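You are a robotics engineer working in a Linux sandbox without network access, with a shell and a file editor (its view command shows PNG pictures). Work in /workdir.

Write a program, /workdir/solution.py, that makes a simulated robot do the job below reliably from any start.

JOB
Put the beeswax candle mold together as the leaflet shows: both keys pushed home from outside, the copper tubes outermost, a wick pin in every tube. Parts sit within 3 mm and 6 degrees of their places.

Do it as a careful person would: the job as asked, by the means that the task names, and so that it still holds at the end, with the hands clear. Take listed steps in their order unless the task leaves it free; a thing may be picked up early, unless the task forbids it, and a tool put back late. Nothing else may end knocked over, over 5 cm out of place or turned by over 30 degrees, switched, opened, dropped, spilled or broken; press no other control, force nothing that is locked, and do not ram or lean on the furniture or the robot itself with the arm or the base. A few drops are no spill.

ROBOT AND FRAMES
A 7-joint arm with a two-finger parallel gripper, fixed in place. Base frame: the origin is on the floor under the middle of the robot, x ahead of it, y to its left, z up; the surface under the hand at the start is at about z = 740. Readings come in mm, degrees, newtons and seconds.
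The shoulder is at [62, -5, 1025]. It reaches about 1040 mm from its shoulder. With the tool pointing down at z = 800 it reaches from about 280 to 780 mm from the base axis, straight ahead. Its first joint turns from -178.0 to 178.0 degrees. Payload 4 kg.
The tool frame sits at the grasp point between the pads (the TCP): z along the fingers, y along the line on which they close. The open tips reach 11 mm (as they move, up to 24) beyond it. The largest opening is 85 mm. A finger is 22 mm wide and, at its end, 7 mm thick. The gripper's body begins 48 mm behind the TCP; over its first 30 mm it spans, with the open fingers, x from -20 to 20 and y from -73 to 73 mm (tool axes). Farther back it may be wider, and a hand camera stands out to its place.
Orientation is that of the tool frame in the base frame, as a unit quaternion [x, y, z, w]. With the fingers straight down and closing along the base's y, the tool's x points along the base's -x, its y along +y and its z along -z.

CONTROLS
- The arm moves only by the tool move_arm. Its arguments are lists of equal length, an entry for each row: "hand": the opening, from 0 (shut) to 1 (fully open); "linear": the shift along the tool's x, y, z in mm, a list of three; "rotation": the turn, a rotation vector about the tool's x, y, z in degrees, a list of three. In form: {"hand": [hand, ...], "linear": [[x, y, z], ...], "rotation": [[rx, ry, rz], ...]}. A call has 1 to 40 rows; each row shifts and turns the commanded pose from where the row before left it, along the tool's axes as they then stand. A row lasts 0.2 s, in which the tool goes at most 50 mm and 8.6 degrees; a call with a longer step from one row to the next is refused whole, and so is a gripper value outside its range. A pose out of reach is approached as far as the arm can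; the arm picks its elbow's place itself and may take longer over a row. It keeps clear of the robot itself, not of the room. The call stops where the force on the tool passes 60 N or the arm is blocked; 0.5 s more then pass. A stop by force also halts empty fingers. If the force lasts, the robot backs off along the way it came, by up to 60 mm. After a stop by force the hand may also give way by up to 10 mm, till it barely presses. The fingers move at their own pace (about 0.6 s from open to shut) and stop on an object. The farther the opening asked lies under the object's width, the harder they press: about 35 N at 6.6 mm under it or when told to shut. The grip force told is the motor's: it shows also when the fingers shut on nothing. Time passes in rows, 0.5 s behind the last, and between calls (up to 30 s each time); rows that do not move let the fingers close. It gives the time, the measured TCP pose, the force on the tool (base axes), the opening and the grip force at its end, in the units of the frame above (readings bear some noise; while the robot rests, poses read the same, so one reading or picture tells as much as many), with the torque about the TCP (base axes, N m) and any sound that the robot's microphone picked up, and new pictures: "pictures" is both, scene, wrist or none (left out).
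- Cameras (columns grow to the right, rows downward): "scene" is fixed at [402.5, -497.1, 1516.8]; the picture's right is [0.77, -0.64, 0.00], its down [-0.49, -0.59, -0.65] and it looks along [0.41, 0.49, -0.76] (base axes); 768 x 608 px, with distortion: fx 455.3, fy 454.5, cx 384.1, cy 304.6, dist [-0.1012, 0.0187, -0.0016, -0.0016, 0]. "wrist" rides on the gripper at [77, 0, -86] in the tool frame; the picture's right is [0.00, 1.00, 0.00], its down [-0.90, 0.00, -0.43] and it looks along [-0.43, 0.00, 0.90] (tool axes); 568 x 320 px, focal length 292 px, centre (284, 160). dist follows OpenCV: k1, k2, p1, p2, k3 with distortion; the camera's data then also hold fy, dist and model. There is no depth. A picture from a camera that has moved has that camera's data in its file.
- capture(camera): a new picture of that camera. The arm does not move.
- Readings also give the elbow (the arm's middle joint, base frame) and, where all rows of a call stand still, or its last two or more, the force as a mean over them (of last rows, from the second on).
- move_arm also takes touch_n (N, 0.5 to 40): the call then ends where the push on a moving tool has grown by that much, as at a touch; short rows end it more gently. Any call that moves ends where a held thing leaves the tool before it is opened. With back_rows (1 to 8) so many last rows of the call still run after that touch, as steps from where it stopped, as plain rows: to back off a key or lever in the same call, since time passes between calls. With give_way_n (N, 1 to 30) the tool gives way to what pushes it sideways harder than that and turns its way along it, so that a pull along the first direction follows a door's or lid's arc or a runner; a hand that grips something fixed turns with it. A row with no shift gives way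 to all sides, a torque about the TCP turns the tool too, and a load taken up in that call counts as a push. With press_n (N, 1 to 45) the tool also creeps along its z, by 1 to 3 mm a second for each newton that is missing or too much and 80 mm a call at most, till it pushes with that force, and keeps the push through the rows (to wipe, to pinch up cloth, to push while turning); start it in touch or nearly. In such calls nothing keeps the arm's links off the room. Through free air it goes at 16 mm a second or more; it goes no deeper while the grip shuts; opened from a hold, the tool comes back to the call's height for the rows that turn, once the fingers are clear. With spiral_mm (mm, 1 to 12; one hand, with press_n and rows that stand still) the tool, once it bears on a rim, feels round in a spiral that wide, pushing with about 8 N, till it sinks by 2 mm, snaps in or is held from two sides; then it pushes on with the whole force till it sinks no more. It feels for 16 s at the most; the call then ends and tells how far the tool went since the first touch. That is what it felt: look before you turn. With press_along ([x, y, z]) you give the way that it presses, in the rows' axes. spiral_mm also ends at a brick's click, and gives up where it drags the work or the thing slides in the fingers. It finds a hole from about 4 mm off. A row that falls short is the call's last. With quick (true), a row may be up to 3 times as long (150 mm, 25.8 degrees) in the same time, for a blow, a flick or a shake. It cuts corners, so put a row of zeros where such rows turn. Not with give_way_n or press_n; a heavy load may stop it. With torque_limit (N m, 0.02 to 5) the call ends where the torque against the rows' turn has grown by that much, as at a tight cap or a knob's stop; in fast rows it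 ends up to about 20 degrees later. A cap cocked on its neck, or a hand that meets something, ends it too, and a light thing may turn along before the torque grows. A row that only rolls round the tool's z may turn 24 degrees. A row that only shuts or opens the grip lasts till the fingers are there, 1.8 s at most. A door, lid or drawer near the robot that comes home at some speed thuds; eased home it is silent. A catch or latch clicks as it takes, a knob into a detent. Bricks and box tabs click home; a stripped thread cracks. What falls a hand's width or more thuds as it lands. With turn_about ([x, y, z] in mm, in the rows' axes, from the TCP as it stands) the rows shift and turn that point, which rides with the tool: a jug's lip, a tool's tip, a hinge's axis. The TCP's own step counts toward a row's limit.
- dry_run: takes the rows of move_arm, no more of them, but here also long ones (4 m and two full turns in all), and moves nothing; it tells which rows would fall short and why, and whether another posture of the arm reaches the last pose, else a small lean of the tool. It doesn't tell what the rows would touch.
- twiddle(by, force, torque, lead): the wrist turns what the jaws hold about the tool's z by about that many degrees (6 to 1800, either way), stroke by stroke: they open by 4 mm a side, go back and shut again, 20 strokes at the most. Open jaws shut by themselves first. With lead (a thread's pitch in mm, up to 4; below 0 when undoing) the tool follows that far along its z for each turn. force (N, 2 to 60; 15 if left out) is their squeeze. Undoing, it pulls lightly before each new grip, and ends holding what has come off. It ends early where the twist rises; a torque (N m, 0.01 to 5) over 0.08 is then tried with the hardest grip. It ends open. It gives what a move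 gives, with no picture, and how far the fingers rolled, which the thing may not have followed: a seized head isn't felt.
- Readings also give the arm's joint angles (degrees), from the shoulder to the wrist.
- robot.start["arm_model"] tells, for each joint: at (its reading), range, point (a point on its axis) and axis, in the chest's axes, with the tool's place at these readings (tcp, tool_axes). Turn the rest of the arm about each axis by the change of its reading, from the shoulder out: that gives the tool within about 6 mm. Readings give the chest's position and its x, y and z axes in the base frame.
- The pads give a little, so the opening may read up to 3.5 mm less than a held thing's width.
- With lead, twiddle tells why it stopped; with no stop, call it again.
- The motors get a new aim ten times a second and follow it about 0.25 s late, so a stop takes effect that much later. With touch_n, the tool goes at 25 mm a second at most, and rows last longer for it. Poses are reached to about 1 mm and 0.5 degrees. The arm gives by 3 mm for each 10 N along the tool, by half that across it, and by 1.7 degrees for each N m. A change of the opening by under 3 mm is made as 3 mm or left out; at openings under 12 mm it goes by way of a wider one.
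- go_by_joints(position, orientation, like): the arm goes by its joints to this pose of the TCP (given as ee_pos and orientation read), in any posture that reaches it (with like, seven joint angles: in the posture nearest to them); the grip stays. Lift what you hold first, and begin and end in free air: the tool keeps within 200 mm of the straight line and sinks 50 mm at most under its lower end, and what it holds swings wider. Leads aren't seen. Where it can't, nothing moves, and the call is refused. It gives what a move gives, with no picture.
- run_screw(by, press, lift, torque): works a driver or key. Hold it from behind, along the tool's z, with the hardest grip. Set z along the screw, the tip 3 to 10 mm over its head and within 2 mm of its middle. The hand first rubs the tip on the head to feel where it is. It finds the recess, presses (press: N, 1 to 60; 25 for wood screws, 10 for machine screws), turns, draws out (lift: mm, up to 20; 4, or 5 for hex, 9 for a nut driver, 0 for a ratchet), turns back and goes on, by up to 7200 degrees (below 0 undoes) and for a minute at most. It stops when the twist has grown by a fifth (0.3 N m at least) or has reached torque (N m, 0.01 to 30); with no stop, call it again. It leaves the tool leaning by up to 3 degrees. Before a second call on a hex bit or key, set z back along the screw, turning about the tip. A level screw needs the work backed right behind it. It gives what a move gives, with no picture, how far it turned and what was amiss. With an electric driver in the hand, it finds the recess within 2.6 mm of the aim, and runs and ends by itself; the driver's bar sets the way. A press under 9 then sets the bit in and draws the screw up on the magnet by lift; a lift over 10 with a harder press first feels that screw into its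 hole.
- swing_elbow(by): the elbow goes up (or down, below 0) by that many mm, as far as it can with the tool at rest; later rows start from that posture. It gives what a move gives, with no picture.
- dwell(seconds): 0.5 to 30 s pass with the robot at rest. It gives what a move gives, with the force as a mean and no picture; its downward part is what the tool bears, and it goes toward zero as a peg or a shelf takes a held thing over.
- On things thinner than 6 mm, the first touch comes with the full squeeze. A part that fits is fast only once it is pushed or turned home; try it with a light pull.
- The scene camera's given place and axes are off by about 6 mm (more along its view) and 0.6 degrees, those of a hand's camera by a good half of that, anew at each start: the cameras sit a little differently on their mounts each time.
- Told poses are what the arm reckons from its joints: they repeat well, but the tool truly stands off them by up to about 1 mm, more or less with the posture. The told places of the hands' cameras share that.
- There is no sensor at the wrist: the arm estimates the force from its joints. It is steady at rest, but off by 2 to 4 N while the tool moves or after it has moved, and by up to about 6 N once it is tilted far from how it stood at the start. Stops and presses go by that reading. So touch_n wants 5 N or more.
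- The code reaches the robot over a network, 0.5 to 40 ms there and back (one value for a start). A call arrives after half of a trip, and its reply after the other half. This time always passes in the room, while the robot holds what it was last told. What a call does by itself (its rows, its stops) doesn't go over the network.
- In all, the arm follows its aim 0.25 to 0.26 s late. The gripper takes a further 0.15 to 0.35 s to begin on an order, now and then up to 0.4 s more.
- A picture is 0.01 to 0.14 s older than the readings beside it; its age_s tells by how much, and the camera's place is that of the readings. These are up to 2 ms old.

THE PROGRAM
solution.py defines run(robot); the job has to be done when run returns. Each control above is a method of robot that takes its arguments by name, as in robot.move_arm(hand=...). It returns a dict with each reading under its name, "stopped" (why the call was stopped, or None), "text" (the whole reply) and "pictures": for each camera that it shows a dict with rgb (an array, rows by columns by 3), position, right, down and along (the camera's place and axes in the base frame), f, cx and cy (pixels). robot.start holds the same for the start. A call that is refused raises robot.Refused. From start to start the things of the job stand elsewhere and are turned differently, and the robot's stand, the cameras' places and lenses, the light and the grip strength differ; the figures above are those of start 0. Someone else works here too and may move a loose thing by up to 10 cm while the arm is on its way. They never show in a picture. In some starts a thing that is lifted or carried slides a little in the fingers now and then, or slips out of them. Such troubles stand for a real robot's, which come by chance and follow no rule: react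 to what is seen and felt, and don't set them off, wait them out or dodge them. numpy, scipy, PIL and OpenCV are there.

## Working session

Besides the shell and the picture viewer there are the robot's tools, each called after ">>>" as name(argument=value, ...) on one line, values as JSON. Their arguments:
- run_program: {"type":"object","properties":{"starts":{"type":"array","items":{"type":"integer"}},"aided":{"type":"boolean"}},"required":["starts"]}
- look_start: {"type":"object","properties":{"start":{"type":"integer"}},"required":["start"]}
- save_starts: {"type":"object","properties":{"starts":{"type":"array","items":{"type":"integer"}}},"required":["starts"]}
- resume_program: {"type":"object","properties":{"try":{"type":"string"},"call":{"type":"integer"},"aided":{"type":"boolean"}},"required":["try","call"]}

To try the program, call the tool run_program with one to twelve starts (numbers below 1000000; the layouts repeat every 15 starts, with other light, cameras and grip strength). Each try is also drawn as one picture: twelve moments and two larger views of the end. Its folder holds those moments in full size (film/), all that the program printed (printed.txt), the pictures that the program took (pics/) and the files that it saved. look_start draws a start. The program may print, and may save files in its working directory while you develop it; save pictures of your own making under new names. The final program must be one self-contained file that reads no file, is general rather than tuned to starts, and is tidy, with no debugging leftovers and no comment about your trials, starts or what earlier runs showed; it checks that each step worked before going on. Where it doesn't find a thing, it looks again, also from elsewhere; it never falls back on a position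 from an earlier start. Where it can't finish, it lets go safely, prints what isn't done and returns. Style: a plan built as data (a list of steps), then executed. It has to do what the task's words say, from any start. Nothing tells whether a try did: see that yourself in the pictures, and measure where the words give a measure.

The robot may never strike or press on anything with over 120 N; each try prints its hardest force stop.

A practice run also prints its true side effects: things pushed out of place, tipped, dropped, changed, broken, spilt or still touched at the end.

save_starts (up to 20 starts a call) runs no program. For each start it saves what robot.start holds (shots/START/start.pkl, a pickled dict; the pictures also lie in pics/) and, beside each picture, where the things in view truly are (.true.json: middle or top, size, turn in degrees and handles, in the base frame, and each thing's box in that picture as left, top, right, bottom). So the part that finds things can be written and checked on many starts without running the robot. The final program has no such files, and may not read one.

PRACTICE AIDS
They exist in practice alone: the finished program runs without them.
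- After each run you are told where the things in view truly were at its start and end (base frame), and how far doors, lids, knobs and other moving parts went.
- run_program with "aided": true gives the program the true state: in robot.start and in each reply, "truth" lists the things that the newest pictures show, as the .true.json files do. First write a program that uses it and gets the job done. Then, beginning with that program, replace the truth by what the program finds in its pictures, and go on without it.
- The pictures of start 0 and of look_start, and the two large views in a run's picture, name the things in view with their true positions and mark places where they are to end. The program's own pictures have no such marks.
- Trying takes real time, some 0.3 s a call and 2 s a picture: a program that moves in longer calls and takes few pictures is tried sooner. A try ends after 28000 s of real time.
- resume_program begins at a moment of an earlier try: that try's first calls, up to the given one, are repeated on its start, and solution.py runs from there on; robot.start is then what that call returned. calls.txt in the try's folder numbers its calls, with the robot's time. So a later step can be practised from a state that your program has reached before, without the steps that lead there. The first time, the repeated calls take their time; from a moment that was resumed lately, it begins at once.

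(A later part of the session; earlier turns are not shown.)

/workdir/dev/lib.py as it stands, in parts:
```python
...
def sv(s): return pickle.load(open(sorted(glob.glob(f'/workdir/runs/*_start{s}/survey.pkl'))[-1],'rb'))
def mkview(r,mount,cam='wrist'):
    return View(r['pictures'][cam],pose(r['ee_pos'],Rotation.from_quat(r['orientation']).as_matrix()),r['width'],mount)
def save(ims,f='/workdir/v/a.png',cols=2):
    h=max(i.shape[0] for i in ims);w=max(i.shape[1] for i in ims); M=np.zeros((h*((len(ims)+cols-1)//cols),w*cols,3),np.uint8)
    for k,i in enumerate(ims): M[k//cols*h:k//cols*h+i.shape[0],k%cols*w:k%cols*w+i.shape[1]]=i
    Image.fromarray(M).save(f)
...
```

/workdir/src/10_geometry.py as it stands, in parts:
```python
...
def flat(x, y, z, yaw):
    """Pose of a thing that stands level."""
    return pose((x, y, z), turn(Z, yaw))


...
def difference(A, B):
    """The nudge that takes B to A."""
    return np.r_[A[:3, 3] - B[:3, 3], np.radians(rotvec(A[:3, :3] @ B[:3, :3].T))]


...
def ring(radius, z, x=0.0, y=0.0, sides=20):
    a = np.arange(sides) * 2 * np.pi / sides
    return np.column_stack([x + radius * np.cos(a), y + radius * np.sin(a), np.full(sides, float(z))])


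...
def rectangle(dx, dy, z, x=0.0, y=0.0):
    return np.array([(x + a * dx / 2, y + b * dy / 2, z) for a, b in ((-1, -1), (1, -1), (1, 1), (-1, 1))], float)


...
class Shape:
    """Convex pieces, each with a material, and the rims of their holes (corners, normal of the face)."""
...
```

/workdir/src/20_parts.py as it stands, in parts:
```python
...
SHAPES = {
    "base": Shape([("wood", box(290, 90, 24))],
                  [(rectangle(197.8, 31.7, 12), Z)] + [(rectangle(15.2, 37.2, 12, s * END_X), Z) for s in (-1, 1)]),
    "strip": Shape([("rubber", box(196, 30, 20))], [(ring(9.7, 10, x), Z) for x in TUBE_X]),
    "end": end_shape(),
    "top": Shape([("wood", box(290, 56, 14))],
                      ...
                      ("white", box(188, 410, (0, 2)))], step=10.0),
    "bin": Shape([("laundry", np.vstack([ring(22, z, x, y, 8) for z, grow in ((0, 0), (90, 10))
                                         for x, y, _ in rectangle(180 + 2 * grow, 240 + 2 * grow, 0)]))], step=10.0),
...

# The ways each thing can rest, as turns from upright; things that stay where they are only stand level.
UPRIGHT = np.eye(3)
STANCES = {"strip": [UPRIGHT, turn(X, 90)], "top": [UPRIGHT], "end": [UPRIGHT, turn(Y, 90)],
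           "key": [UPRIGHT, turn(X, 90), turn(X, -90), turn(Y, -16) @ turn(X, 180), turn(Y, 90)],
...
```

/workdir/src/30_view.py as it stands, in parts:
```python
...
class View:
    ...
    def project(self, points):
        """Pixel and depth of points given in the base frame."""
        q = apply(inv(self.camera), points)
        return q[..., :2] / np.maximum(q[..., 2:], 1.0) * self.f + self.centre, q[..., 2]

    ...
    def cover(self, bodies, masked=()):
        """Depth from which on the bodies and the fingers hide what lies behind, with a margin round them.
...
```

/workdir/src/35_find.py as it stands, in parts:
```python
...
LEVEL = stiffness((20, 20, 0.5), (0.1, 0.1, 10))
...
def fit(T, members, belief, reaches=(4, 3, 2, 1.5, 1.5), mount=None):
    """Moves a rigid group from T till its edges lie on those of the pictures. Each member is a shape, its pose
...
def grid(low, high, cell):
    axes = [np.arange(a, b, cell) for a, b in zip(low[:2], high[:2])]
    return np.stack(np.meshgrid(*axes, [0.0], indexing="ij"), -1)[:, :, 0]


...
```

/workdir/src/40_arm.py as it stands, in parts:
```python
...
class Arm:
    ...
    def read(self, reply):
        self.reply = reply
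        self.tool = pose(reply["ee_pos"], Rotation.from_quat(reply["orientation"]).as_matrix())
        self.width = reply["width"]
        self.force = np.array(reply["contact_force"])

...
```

View /workdir/v/a.png

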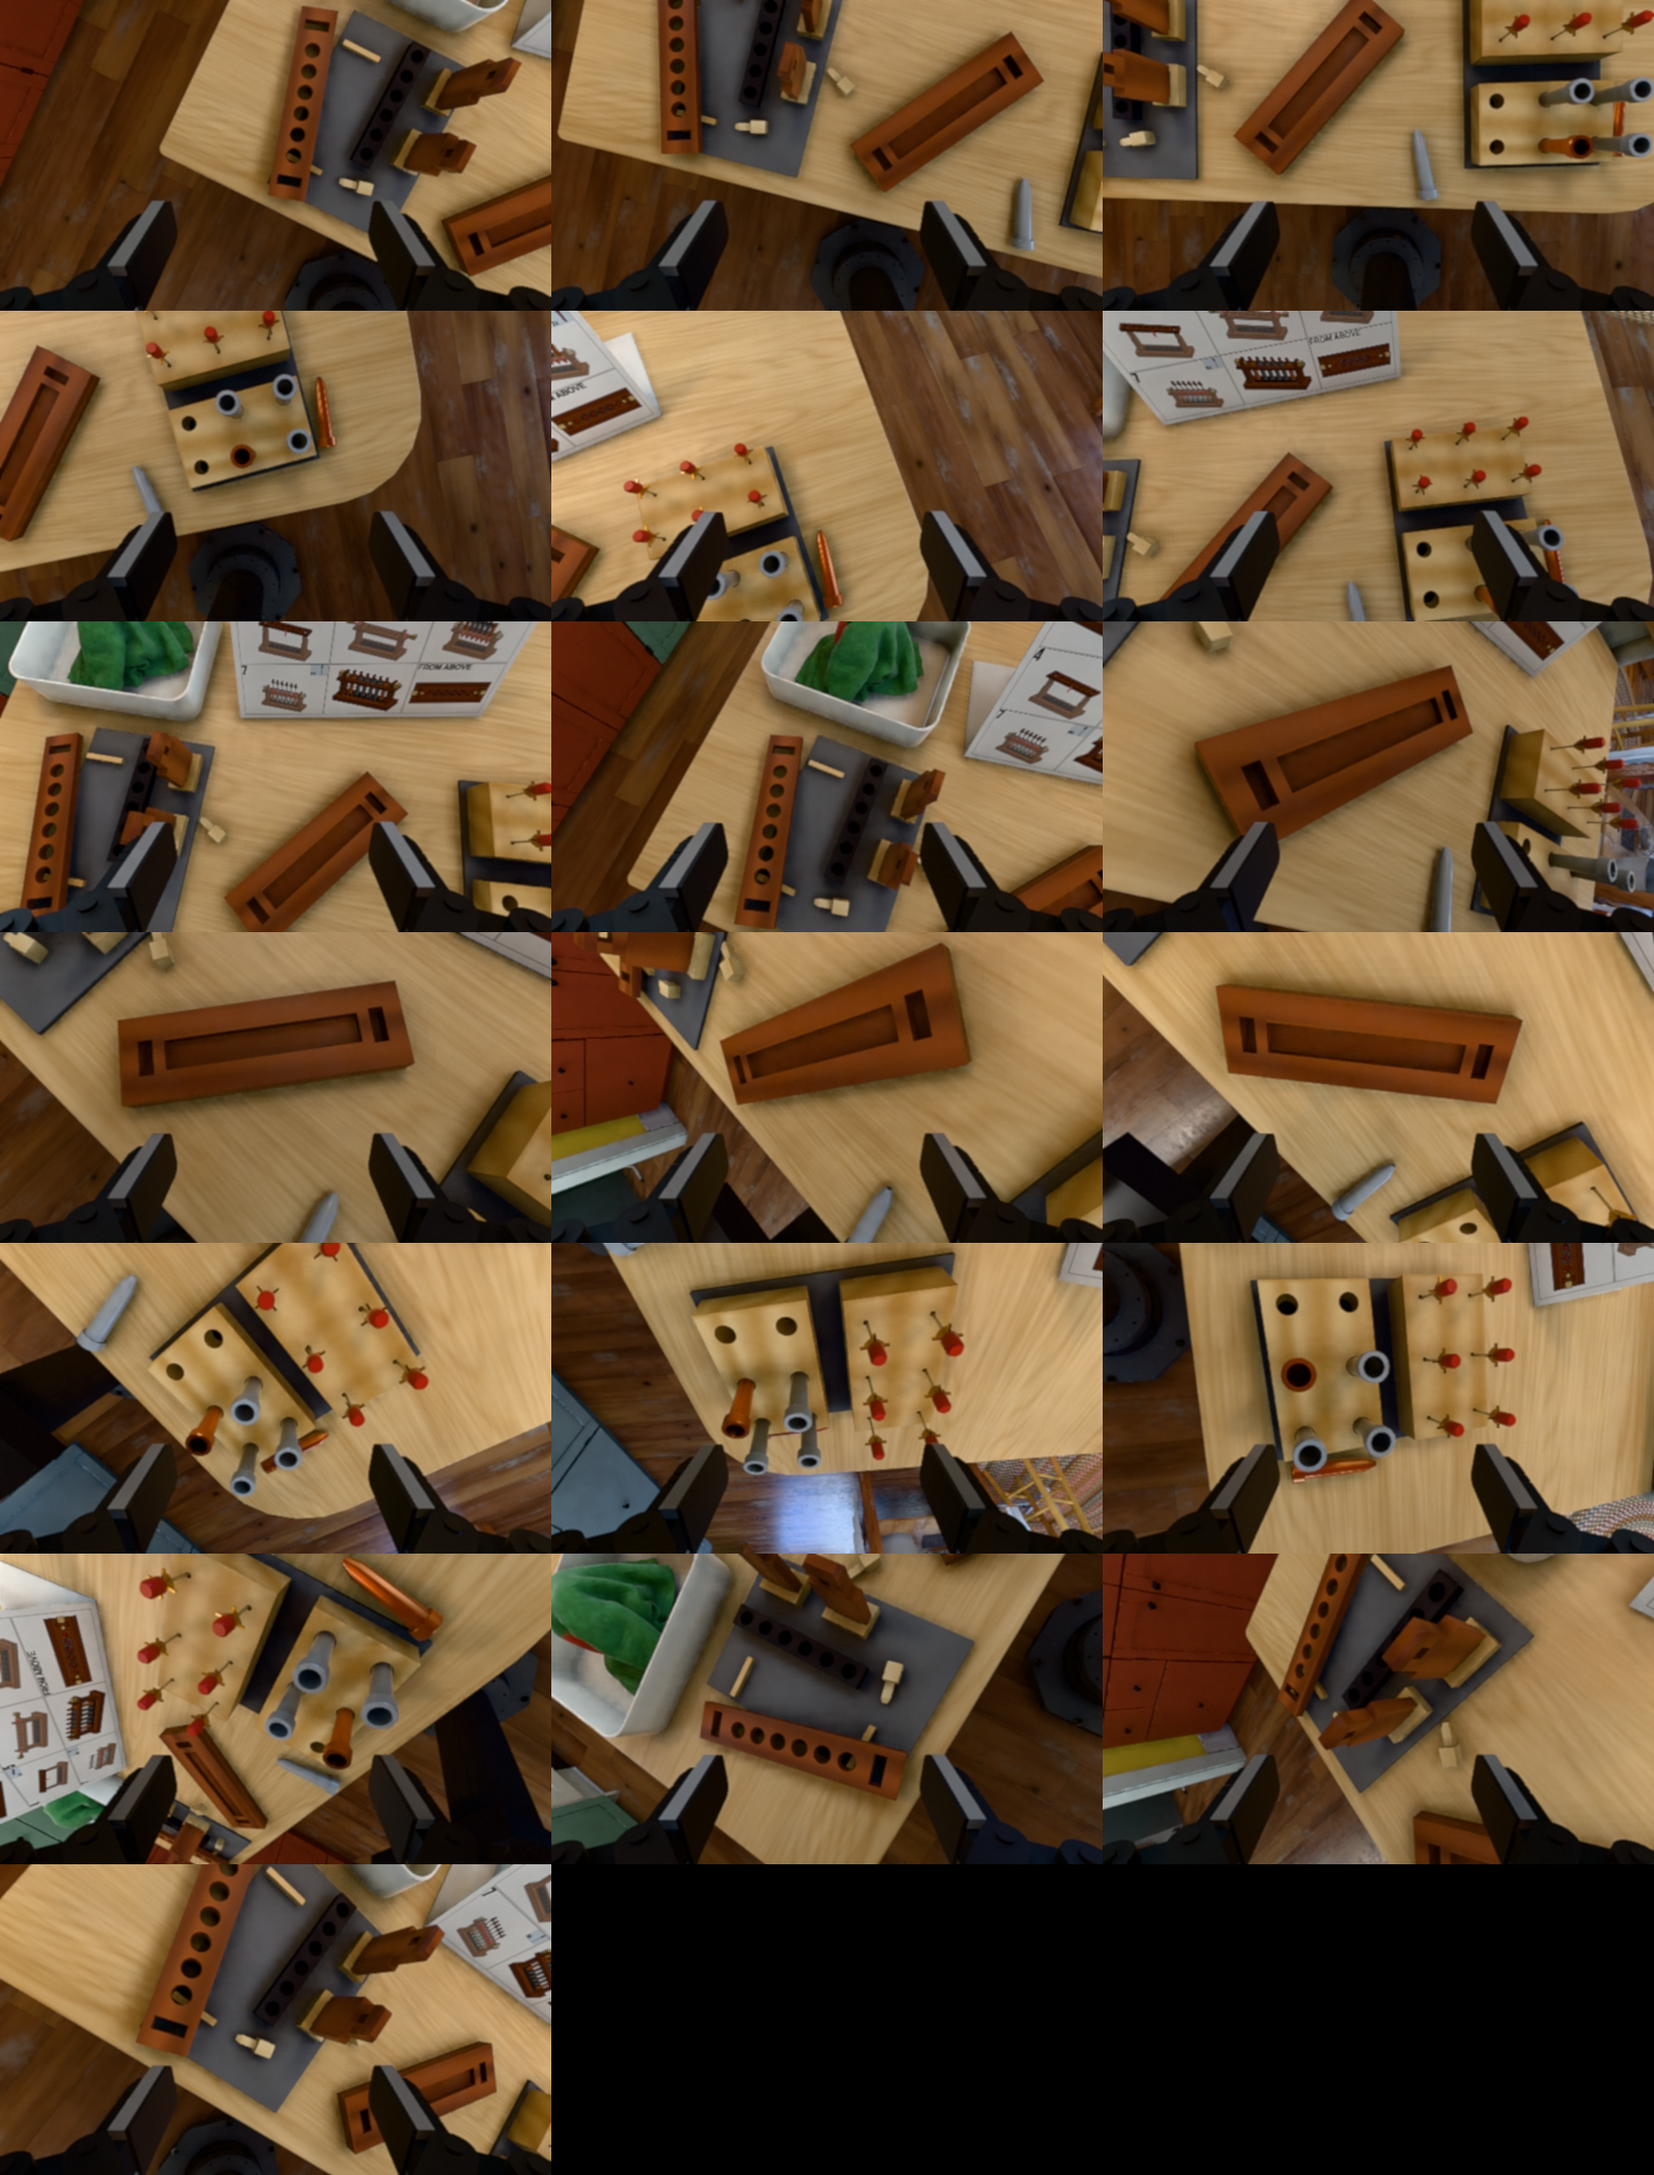

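>>> run_program(starts=[33,36,37,39,43,44], aided=true)

```text
start 33: the program ran to its end; ended at 72 s after 21 calls; force stops 0; side effects: none; picture: runs/010_start33/film.png
truly, at the start (base frame, mm): mold base middle [585.0, 217.0, 752.0], turned -14.0 degrees; sealing strip middle [575.0, 477.0, 758.0], turned 0.0 degrees; mold end middle [530.0, 413.0, 816.0], turned -90.0 degrees; locking key middle [382.0, 465.0, 758.0], turned -127.0 degrees; mold end middle [630.0, 413.0, 816.0], turned -90.0 degrees; locking key middle [471.0, 337.0, 750.0], turned 64.0 degrees; mold top middle [558.0, 635.0, 747.0], turned -2.0 degrees; copper tube middle [430.0, -126.0, 802.0], turned -94.0 degrees; wick pin middle [581.0, -68.0, 803.0], turned -94.0 degrees; pewter tube middle [618.0, -3.0, 751.0], turned -105.0 degrees; wick pin middle [576.0, -138.0, 803.0], turned -94.0 degrees; pewter tube middle [425.0, -196.0, 802.0], turned -94.0 degrees; wick pin middle [571.0, -208.0, 803.0], turned -94.0 degrees; pewter tube middle [495.0, -131.0, 802.0], turned -94.0 degrees; wick pin middle [645.0, -73.0, 803.0], turned -94.0 degrees; pewter tube middle [490.0, -200.0, 802.0], turned -94.0 degrees
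truly, at the end (base frame, mm): mold base middle [585.0, 217.0, 752.0], turned -14.0 degrees; sealing strip middle [575.0, 477.0, 758.0], turned 0.0 degrees; mold end middle [530.0, 413.0, 816.0], turned -90.0 degrees; locking key middle [382.0, 465.0, 758.0], turned -127.0 degrees; mold end middle [630.0, 413.0, 816.0], turned -90.0 degrees; locking key middle [471.0, 337.0, 750.0], turned 64.0 degrees; mold top middle [558.0, 635.0, 747.0], turned -2.0 degrees; copper tube middle [548.0, -13.0, 757.0], turned -177.0 degrees; frame board middle [535.0, 485.0, 753.0], turned -90.0 degrees
5 [21.3, 13.4, 70.2, 97.6, -28.4, 61.8, 44.9] 42
6 [-0.9, 24.8, 57.5, 92.9, -58.2, 50.2, 63.5] 22
7 [50.0, 7.9, 66.9, 110.0, -29.3, 30.1, 31.7] 13
8 [78.5, 16.4, 66.0, 104.2, -18.9, 29.8, 4.4] 16
9 [82.8, 34.0, 57.5, 80.7, -25.5, 40.6, -4.4] 27
base 0.72 leaflet 0.64 rack 0.38 tray 0.5 60 [9.3, 27.1, 41.8, 76.6, -17.8, 82.9, -148.5]

start 36: the program ran to its end; ended at 79 s after 21 calls; force stops 0; side effects: none; picture: runs/010_start36/film.png
truly, at the start (base frame, mm): mold base middle [544.0, 81.0, 752.0], turned 1.0 degrees; sealing strip middle [578.0, 367.0, 758.0], turned -5.0 degrees; mold end middle [528.0, 307.0, 816.0], turned -95.0 degrees; locking key middle [469.0, 251.0, 750.0], turned -176.0 degrees; mold end middle [628.0, 299.0, 816.0], turned -95.0 degrees; locking key middle [398.0, 341.0, 758.0], turned -16.0 degrees; mold top middle [545.0, 445.0, 764.0], turned -5.0 degrees; copper tube middle [446.0, -240.0, 802.0], turned -87.0 degrees; wick pin middle [588.0, -163.0, 803.0], turned -87.0 degrees; pewter tube middle [582.0, -386.0, 751.0], turned -122.0 degrees; wick pin middle [592.0, -233.0, 803.0], turned -87.0 degrees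; pewter tube middle [450.0, -310.0, 802.0], turned -87.0 degrees; wick pin middle [596.0, -303.0, 803.0], turned -87.0 degrees; pewter tube middle [545.0, -217.0, 802.0], turned -92.0 degrees; wick pin middle [653.0, -160.0, 803.0], turned -87.0 degrees; pewter tube middle [515.0, -306.0, 802.0], turned -87.0 degrees
truly, at the end (base frame, mm): mold base middle [544.0, 81.0, 752.0], turned 1.0 degrees; sealing strip middle [578.0, 367.0, 758.0], turned -5.0 degrees; mold end middle [528.0, 307.0, 816.0], turned -95.0 degrees; locking key middle [469.0, 251.0, 750.0], turned -176.0 degrees; mold end middle [628.0, 299.0, 816.0], turned -95.0 degrees; locking key middle [398.0, 341.0, 758.0], turned -16.0 degrees; mold top middle [545.0, 445.0, 764.0], turned -5.0 degrees; copper tube middle [446.0, -240.0, 802.0], turned -87.0 degrees; wick pin middle [588.0, -163.0, 803.0], turned -87.0 degrees; pewter tube middle [582.0, -386.0, 751.0], turned -122.0 degrees; wick pin middle [592.0, -233.0, 803.0], turned -87.0 degrees; pewter tube middle [450.0, -310.0, 802.0], turned -87.0 degrees; wick pin middle [596.0, -303.0, 803.0], turned -87.0 degrees; pewter tube middle [545.0, -217.0, 802.0], turned -92.0 degrees; wick pin middle [653.0, -160.0, 803.0], turned -87.0 degrees; pewter tube middle [515.0, -306.0, 802.0], turned -87.0 degrees
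5 [21.4, 12.8, 69.8, 97.6, -27.5, 61.6, 44.3] 42
6 [-0.2, 25.0, 58.3, 92.9, -58.2, 50.4, 63.1] 21
7 [50.7, 7.7, 67.6, 110.2, -29.2, 29.8, 31.6] 12
8 [79.9, 17.1, 68.2, 104.0, -20.5, 30.4, 5.5] 16
9 [82.9, 33.8, 57.7, 81.0, -26.1, 40.6, -4.0] 27
base 0.8 leaflet 0.55 rack 0.59 tray 0.3 17 [-27.5, 51.4, 52.3, 53.4, -54.6, 104.6, 1.4] 20
18 [95.0, 51.8, 71.4, 68.7, -20.3, 77.6, -102.3] 24
54 [24.0, 24.7, -18.8, 83.9, 8.1, 72.7, 136.4]

start 37: the program ran to its end; ended at 82 s after 21 calls; force stops 0; side effects: none; picture: runs/010_start37/film.png
truly, at the start (base frame, mm): mold base middle [539.0, 212.0, 752.0], turned -116.0 degrees; sealing strip middle [534.0, 527.0, 758.0], turned 0.0 degrees; mold end middle [489.0, 464.0, 816.0], turned -90.0 degrees; locking key middle [537.0, 411.0, 754.0], turned 120.0 degrees; mold end middle [589.0, 463.0, 816.0], turned -90.0 degrees; locking key middle [381.0, 424.0, 756.0], turned -156.0 degrees; mold top middle [469.0, 671.0, 756.0], turned 12.0 degrees; copper tube middle [385.0, -100.0, 802.0], turned -89.0 degrees; wick pin middle [529.0, -29.0, 803.0], turned -89.0 degrees; pewter tube middle [331.0, -30.0, 751.0], turned -12.0 degrees; wick pin middle [531.0, -99.0, 803.0], turned -89.0 degrees; pewter tube middle [694.0, -171.0, 751.0], turned -158.0 degrees; wick pin middle [533.0, -169.0, 803.0], turned -89.0 degrees; pewter tube middle [646.0, -142.0, 751.0], turned 172.0 degrees; wick pin middle [594.0, -27.0, 803.0], turned -89.0 degrees; pewter tube middle [451.0, -169.0, 802.0], turned -89.0 degrees
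truly, at the end (base frame, mm): mold base middle [539.0, 212.0, 752.0], turned -116.0 degrees; sealing strip middle [534.0, 527.0, 758.0], turned 0.0 degrees; mold end middle [489.0, 464.0, 816.0], turned -90.0 degrees; locking key middle [537.0, 411.0, 754.0], turned 120.0 degrees; mold end middle [589.0, 463.0, 816.0], turned -90.0 degrees; locking key middle [381.0, 424.0, 756.0], turned -156.0 degrees; mold top middle [469.0, 671.0, 756.0], turned 12.0 degrees; copper tube middle [385.0, -100.0, 802.0], turned -89.0 degrees; wick pin middle [529.0, -29.0, 803.0], turned -89.0 degrees; pewter tube middle [331.0, -30.0, 751.0], turned -12.0 degrees; wick pin middle [531.0, -99.0, 803.0], turned -89.0 degrees; pewter tube middle [694.0, -171.0, 751.0], turned -158.0 degrees; wick pin middle [533.0, -169.0, 803.0], turned -89.0 degrees; pewter tube middle [646.0, -142.0, 751.0], turned 172.0 degrees; wick pin middle [594.0, -27.0, 803.0], turned -89.0 degrees; pewter tube middle [451.0, -169.0, 802.0], turned -89.0 degrees
5 [21.9, 13.3, 70.9, 97.5, -28.3, 62.0, 44.9] 43
6 [-0.6, 24.9, 57.8, 93.0, -58.6, 50.3, 63.5] 21
7 [50.1, 7.7, 66.8, 110.2, -29.2, 29.8, 31.8] 13
8 [79.5, 16.8, 67.6, 104.1, -20.3, 30.3, 5.6] 16
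9 [83.1, 34.5, 58.7, 80.4, -27.1, 41.4, -3.5] 27
base 0.69 leaflet 0.58 rack 0.65 tray 0.45 10 [66.1, 56.5, 65.3, 63.2, -27.0, 89.1, -44.6] 25
11 [101.5, 52.7, 79.2, 104.1, -24.0, 50.4, -50.3] 37
12 [64.1, 21.9, 60.6, 113.7, -38.4, 44.0, -13.9] 21
13 [28.8, 47.1, 48.1, 70.5, -45.6, 91.7, -15.9] 31
18 [-90.2, -28.6, -169.0, 107.2, 65.8, 38.3, -68.9] 31
19 [-163.8, -52.7, -174.8, 56.2, -49.5, 84.5, 63.2] 30
20 [-105.8, -47.5, -136.6, 47.3, -24.8, 81.0, 44.8] 33
64 [20.9, 28.6, 42.8, 80.4, -19.4, 78.4, -157.8]

start 39: the program ran to its end; ended at 69 s after 21 calls; force stops 0; side effects: none; picture: runs/010_start39/film.png
truly, at the start (base frame, mm): mold base middle [603.0, 75.0, 752.0], turned -175.0 degrees; sealing strip middle [625.0, 327.0, 758.0], turned 0.0 degrees; mold end middle [580.0, 263.0, 816.0], turned -90.0 degrees; locking key middle [489.0, 273.0, 758.0], turned 23.0 degrees; mold end middle [680.0, 263.0, 816.0], turned -90.0 degrees; locking key middle [556.0, 190.0, 750.0], turned -32.0 degrees; mold top middle [585.0, 402.0, 764.0], turned 0.0 degrees; copper tube middle [497.0, -295.0, 802.0], turned -89.0 degrees; wick pin middle [643.0, -224.0, 803.0], turned -89.0 degrees; pewter tube middle [479.0, -160.0, 751.0], turned 135.0 degrees; wick pin middle [643.0, -294.0, 803.0], turned -89.0 degrees; pewter tube middle [790.0, -349.0, 751.0], turned -142.0 degrees; wick pin middle [644.0, -364.0, 803.0], turned -89.0 degrees; pewter tube middle [562.0, -294.0, 802.0], turned -89.0 degrees; wick pin middle [707.0, -223.0, 803.0], turned -89.0 degrees; pewter tube middle [613.0, -344.0, 799.0], turned -155.0 degrees
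truly, at the end (base frame, mm): mold base middle [603.0, 75.0, 752.0], turned -175.0 degrees; sealing strip middle [625.0, 327.0, 758.0], turned 0.0 degrees; mold end middle [580.0, 263.0, 816.0], turned -90.0 degrees; locking key middle [489.0, 273.0, 758.0], turned 23.0 degrees; mold end middle [680.0, 263.0, 816.0], turned -90.0 degrees; locking key middle [556.0, 190.0, 750.0], turned -32.0 degrees; mold top middle [585.0, 402.0, 764.0], turned 0.0 degrees; pewter tube middle [479.0, -160.0, 751.0], turned 135.0 degrees; wick pin middle [644.0, -364.0, 803.0], turned -89.0 degrees; copper tube middle [627.0, -160.0, 751.0], turned -113.0 degrees; wick pin middle [709.0, -363.0, 803.0], turned -89.0 degrees; frame board middle [585.0, 335.0, 753.0], turned -90.0 degrees; green t-shirt middle [892.0, 418.0, 778.0], its own corners (two of the hem, then the upper outer ends) [[822.0, 418.0, 746.0], [879.0, 417.0, 745.0], [920.0, 324.0, 745.0], [833.0, 500.0, 749.0]], the middle of its top edge [984.0, 411.0, 745.0], 21% lying open; wash pan middle [885.0, 415.0, 777.0], turned -90.0 degrees
5 [20.0, 13.1, 68.8, 97.4, -28.4, 61.8, 45.2] 42
6 [-0.2, 24.9, 58.1, 93.0, -58.1, 50.0, 62.8] 21
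7 [49.9, 7.6, 66.9, 110.4, -29.6, 29.8, 32.4] 12
8 [79.4, 16.5, 67.3, 104.1, -19.8, 30.2, 5.0] 16
9 [82.5, 34.0, 57.0, 80.4, -25.0, 40.9, -4.8] 27
base 0.72 leaflet 0.57 rack 0.61 tray 0.29 58 [-28.2, 32.0, 19.6, 69.6, -10.2, 80.2, -133.1]

start 43: the program ran to its end; ended at 76 s after 21 calls; force stops 0; side effects: none; picture: runs/010_start43/film.png
truly, at the start (base frame, mm): mold base middle [605.0, 167.0, 752.0], turned -2.0 degrees; sealing strip middle [620.0, 465.0, 758.0], turned 3.0 degrees; mold end middle [578.0, 398.0, 816.0], turned -87.0 degrees; locking key middle [476.0, 384.0, 758.0], turned -100.0 degrees; mold end middle [678.0, 403.0, 816.0], turned -87.0 degrees; locking key middle [519.0, 406.0, 758.0], turned 105.0 degrees; mold top middle [618.0, 618.0, 753.0], turned -132.0 degrees; copper tube middle [480.0, -145.0, 802.0], turned -90.0 degrees; wick pin middle [626.0, -77.0, 803.0], turned -90.0 degrees; pewter tube middle [433.0, -185.0, 751.0], turned -7.0 degrees; wick pin middle [626.0, -147.0, 803.0], turned -90.0 degrees; pewter tube middle [480.0, -215.0, 802.0], turned -90.0 degrees; wick pin middle [626.0, -217.0, 803.0], turned -90.0 degrees; pewter tube middle [545.0, -145.0, 802.0], turned -90.0 degrees; wick pin middle [691.0, -77.0, 803.0], turned -90.0 degrees; pewter tube middle [525.0, -402.0, 750.0], turned -46.0 degrees
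truly, at the end (base frame, mm): mold base middle [605.0, 167.0, 752.0], turned -2.0 degrees; sealing strip middle [620.0, 465.0, 758.0], turned 3.0 degrees; mold end middle [578.0, 398.0, 816.0], turned -87.0 degrees; locking key middle [476.0, 384.0, 758.0], turned -100.0 degrees; mold end middle [678.0, 403.0, 816.0], turned -87.0 degrees; locking key middle [519.0, 406.0, 758.0], turned 105.0 degrees; mold top middle [618.0, 618.0, 753.0], turned -132.0 degrees; copper tube middle [480.0, -145.0, 802.0], turned -90.0 degrees; pewter tube middle [433.0, -185.0, 751.0], turned -7.0 degrees; pewter tube middle [480.0, -215.0, 802.0], turned -90.0 degrees; pewter tube middle [545.0, -145.0, 802.0], turned -90.0 degrees; pewter tube middle [525.0, -402.0, 750.0], turned -46.0 degrees; copper tube middle [530.0, 20.0, 751.0], turned -85.0 degrees; frame board middle [579.0, 471.0, 753.0], turned -87.0 degrees
5 [21.5, 13.2, 70.4, 97.6, -28.3, 61.6, 45.1] 42
6 [-0.7, 24.9, 57.8, 92.9, -58.3, 50.3, 63.5] 21
7 [50.6, 7.8, 67.2, 110.2, -29.1, 29.6, 31.2] 12
8 [78.8, 16.3, 66.3, 104.1, -18.5, 30.0, 4.0] 17
9 [83.0, 33.8, 57.8, 80.9, -26.2, 40.7, -3.7] 27
base 0.74 leaflet 0.57 rack 0.63 tray 0.42 19 [5.7, 58.6, -52.8, 41.2, 14.8, 81.1, 36.5] 27
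49 [-138.2, -40.0, -76.1, 89.3, -39.2, 99.4, -121.5]

start 44: the program ran to its end; ended at 75 s after 21 calls; force stops 0; side effects: none; picture: runs/010_start44/film.png
truly, at the start (base frame, mm): mold base middle [568.0, 159.0, 752.0], turned -165.0 degrees; sealing strip middle [575.0, 477.0, 758.0], turned 0.0 degrees; mold end middle [530.0, 413.0, 816.0], turned -90.0 degrees; locking key middle [421.0, 475.0, 758.0], turned 0.0 degrees; mold end middle [630.0, 413.0, 816.0], turned -90.0 degrees; locking key middle [546.0, 332.0, 750.0], turned 133.0 degrees; mold top middle [498.0, 572.0, 764.0], turned 5.0 degrees; copper tube middle [430.0, -145.0, 802.0], turned -90.0 degrees; wick pin middle [576.0, -77.0, 803.0], turned -90.0 degrees; pewter tube middle [428.0, -15.0, 751.0], turned -74.0 degrees; wick pin middle [576.0, -147.0, 803.0], turned -90.0 degrees; pewter tube middle [430.0, -215.0, 802.0], turned -90.0 degrees; wick pin middle [576.0, -217.0, 803.0], turned -90.0 degrees; pewter tube middle [538.0, -106.0, 759.0], turned 6.0 degrees; wick pin middle [640.0, -77.0, 803.0], turned -90.0 degrees; pewter tube middle [495.0, -215.0, 802.0], turned -90.0 degrees
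truly, at the end (base frame, mm): mold base middle [568.0, 159.0, 752.0], turned -165.0 degrees; sealing strip middle [575.0, 477.0, 758.0], turned 0.0 degrees; mold end middle [530.0, 413.0, 816.0], turned -90.0 degrees; locking key middle [421.0, 475.0, 758.0], turned 0.0 degrees; mold end middle [630.0, 413.0, 816.0], turned -90.0 degrees; locking key middle [546.0, 332.0, 750.0], turned 133.0 degrees; mold top middle [498.0, 572.0, 764.0], turned 5.0 degrees; copper tube middle [430.0, -145.0, 802.0], turned -90.0 degrees; wick pin middle [576.0, -77.0, 803.0], turned -90.0 degrees; pewter tube middle [428.0, -15.0, 751.0], turned -74.0 degrees; pewter tube middle [538.0, -106.0, 759.0], turned 6.0 degrees; copper tube middle [532.0, -24.0, 751.0], turned -97.0 degrees; frame board middle [535.0, 485.0, 753.0], turned -90.0 degrees; green t-shirt middle [842.0, 568.0, 778.0], its own corners (two of the hem, then the upper outer ends) [[772.0, 568.0, 746.0], [829.0, 567.0, 745.0], [870.0, 474.0, 745.0], [783.0, 650.0, 749.0]], the middle of its top edge [934.0, 561.0, 745.0], 21% lying open; wash pan middle [835.0, 565.0, 777.0], turned -90.0 degrees
5 [20.7, 13.1, 69.5, 97.6, -28.2, 61.7, 45.0] 43
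6 [-1.1, 24.5, 56.8, 93.0, -57.8, 49.6, 63.3] 21
7 [50.1, 7.9, 67.0, 110.4, -29.9, 29.7, 32.3] 12
8 [79.1, 16.5, 66.7, 104.3, -19.0, 29.7, 4.3] 16
9 [83.1, 34.3, 58.4, 80.6, -26.7, 41.1, -3.3] 27
base 0.71 leaflet 0.59 rack 0.57 tray 0.41 18 [38.0, 37.1, -56.3, 113.8, 91.9, 67.1, -77.2] 23
19 [-4.7, 81.4, -99.4, 39.3, 46.4, 90.1, 26.8] 20
20 [31.5, 57.8, -77.2, 50.8, 69.3, 94.1, 10.5] 36
61 [-1.4, 13.4, 30.2, 86.7, -6.7, 81.7, -148.2]
```

```bash
cd /workdir && python - <<'E'
import sys; sys.path.insert(0,'/workdir/dev')
from lib import *
R=sv(30); save([cv2.resize(R[i]['pictures']['wrist']['rgb'][:230,:480],None,fx=2,fy=2,interpolation=cv2.INTER_CUBIC) for i in (7,8)],cols=1)
E
```

```text
(no output)
```

View /workdir/v/a.png

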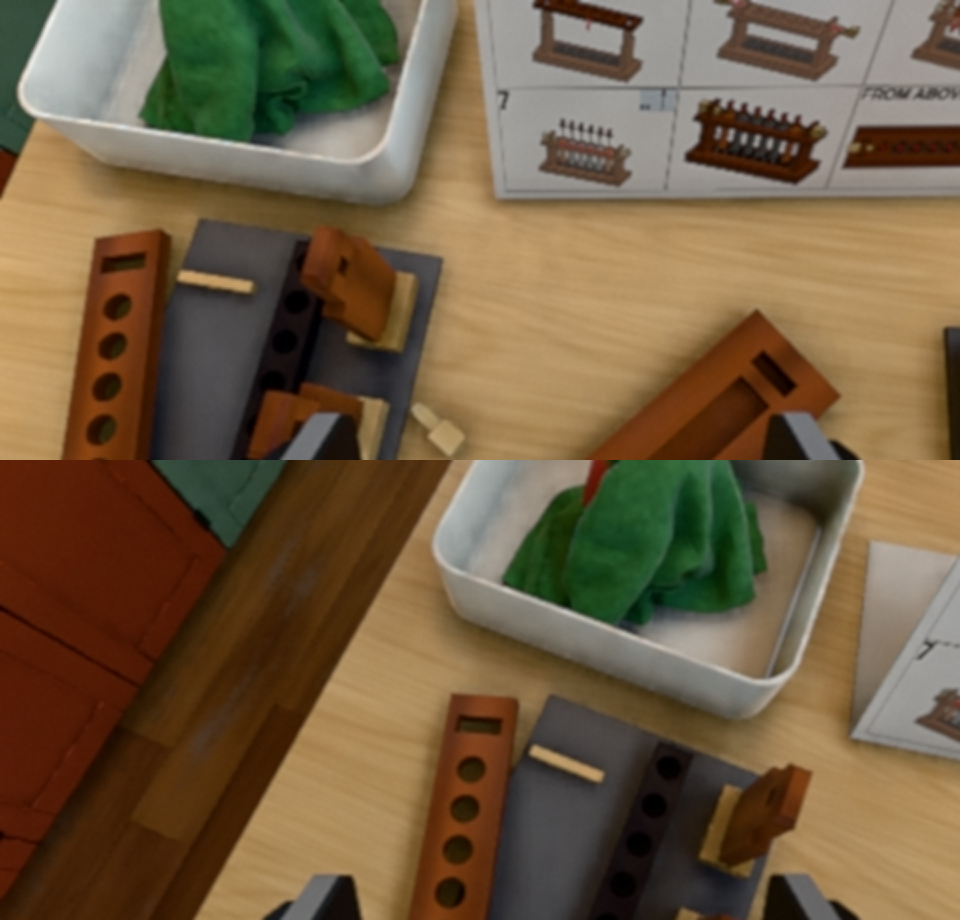

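```bash
cd /workdir
cat > dev/t9.py <<'E'
import sys; sys.path.insert(0,'/workdir/dev')
from lib import *
R=sv(39); m=[np.eye(4)]; V=[mkview(r,m) for r in R[1:]]
T=fit(flat(603,75,752,-175),[(SHAPES['base'],np.eye(4),[(v,v.cover([])) for v in V[:12]])],LEVEL,(8,6,4,3,2,1.5,1.5),m); print(T[:3,3],difference(m[0],np.eye(4)))
ims=[]
for z in (814,741):
  for v in (V[6],V[7],V[16]):
    g=grid((885-200,415-200),(885+200,415+200),0.8)+z*Z
    px=v.project(g)[0].astype(np.float32); im=cv2.remap(v.rgb,px,None,cv2.INTER_CUBIC)
    for k in range(-150,151,50):
        c=int((k+200)/.8); im[c,::4]=(255,0,0); im[::4,c]=(255,0,0)
    ims.append(im[::-1,::-1])
save(ims,cols=3)
E
python dev/t9.py
```

```text
[603.13  74.54 752.38] [-3.32  3.72  1.11 -0.   -0.01 -0.  ]
```

View /workdir/v/a.png

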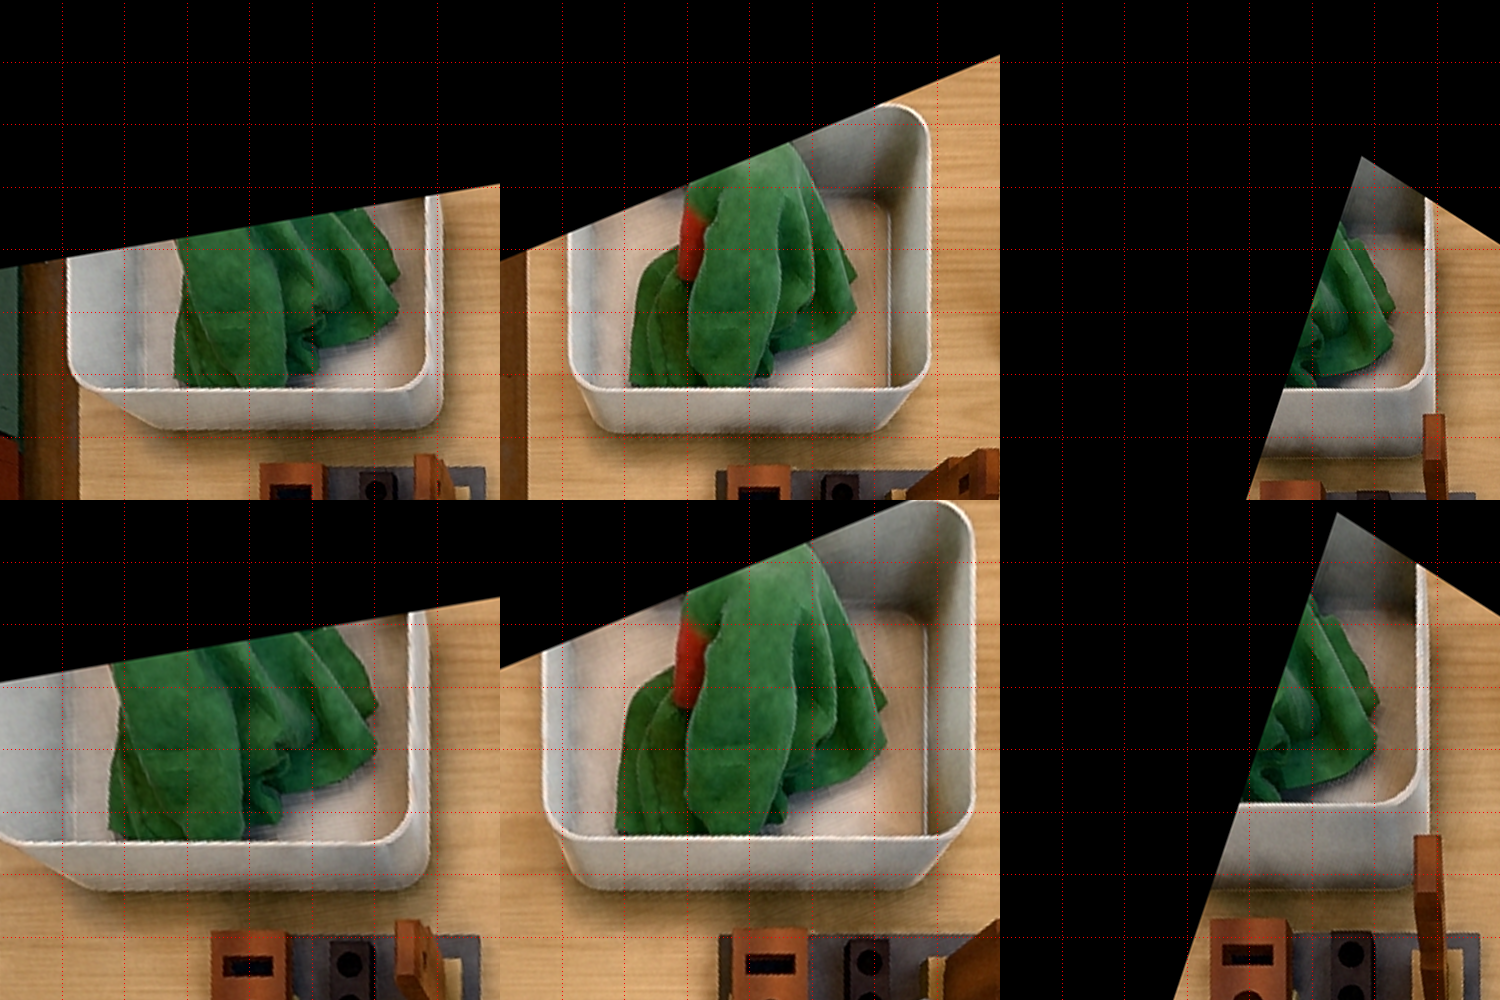

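```bash
cd /workdir && python - <<'E'
import re
p='src/20_parts.py'; s=open(p).read()
old=s[s.index('    "bin": Shape('):s.index('}\n\n# The ways')]
s=s.replace(old,'''    "pan": Shape([("laundry", np.vstack([ring(radius, z, x, y, 12) for radius, z in ((32, 0), (35, 74))
                                         for x, y, _ in rectangle(160, 220, 0)]))], step=10.0),
''').replace('"bin"','"pan"')
open(p,'w').write(s)
E
cat dev/t4.py; cat dev/all4.sh
```

```text
exec(open('/workdir/dev/lib.py').read())
def go(s,verbose=True):
    d=sv(s); mount=[np.eye(4)]; views=[mkview(r,mount) for r in d[1:]]; tr=true_bodies(truths(d)); things=[]
    t0=time.time(); L=[(v,v.cover([])) for v in views]; AREA=table_top(L,740)
    q,T=search('base',views[:7],[],[],AREA,740,1)[0]
    T=fit(flat(*T[:2,3],752,heading(T[:3,0])),[(SHAPES['base'],np.eye(4),L)],LEVEL,(8,6,4,3,2,1.5,1.5),mount)
    things.append(('base',T)); line=f'{s} base {q:.2f}'
    for k,n in list(INVENTORY.items())[1:]:
        B=[(SHAPES[a],b) for a,b in things]
        rack=[b for a,b in things if a=='rack']; hints=[rack[0]@pose((x,y,62)) for x,y in RACK_HOLES] if k in('pewter','copper') else [rack[0]@pose((x,y,63.5)) for x,y in PIN_HOLES] if k=='pin' else []
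        res=search(k,views,B,[(SHAPES[a],b) for a,b in things if a not in('tray','rack') and k in STANCES],AREA,744 if k in STANCES else 740,n,hints); got=[];rej=[]
        for q,T in res:
            if buried(SHAPES[k],T,[(SHAPES[k],b) for _,b in got])>0.05 or any(apart(k,T,b)<20 for _,b in got): continue
            (got if len(got)<n else rej).append((q,T))
        line+=f' {k[:3]}'
        for q,T in got:
            things.append((k,T)); e=[np.linalg.norm(B[:3,3]-T[:3,3]) for a,B,_ in tr if a==k]
            line+=f' {100*q:.0f}'+('' if k=='pin' or not e or min(e)<3.5 else f'/{min(e):.0f}' if len(e)>=n or min(e)<30 else '?')
        if rej: line+=f'({100*rej[0][0]:.0f})'
    print(line,round(time.time()-t0),flush=True)
    pickle.dump((mount,things),open(f'/workdir/dev/found{s}.pkl','wb'))
    return views,things
for s in map(int,sys.argv[1:]):
    views,things=go(s)
save([overlay(v,[(SHAPES[a],b) for a,b in things],1.5) for v in [views[i] for i in(0,1,2,3,4,6)]])
export OMP_NUM_THREADS=1; python dev/t4.py 15 16 19 20 21 22 > v/o1 & python dev/t4.py 23 24 25 26 27 28 29 >v/o2; wait; cat v/o1 v/o2
```

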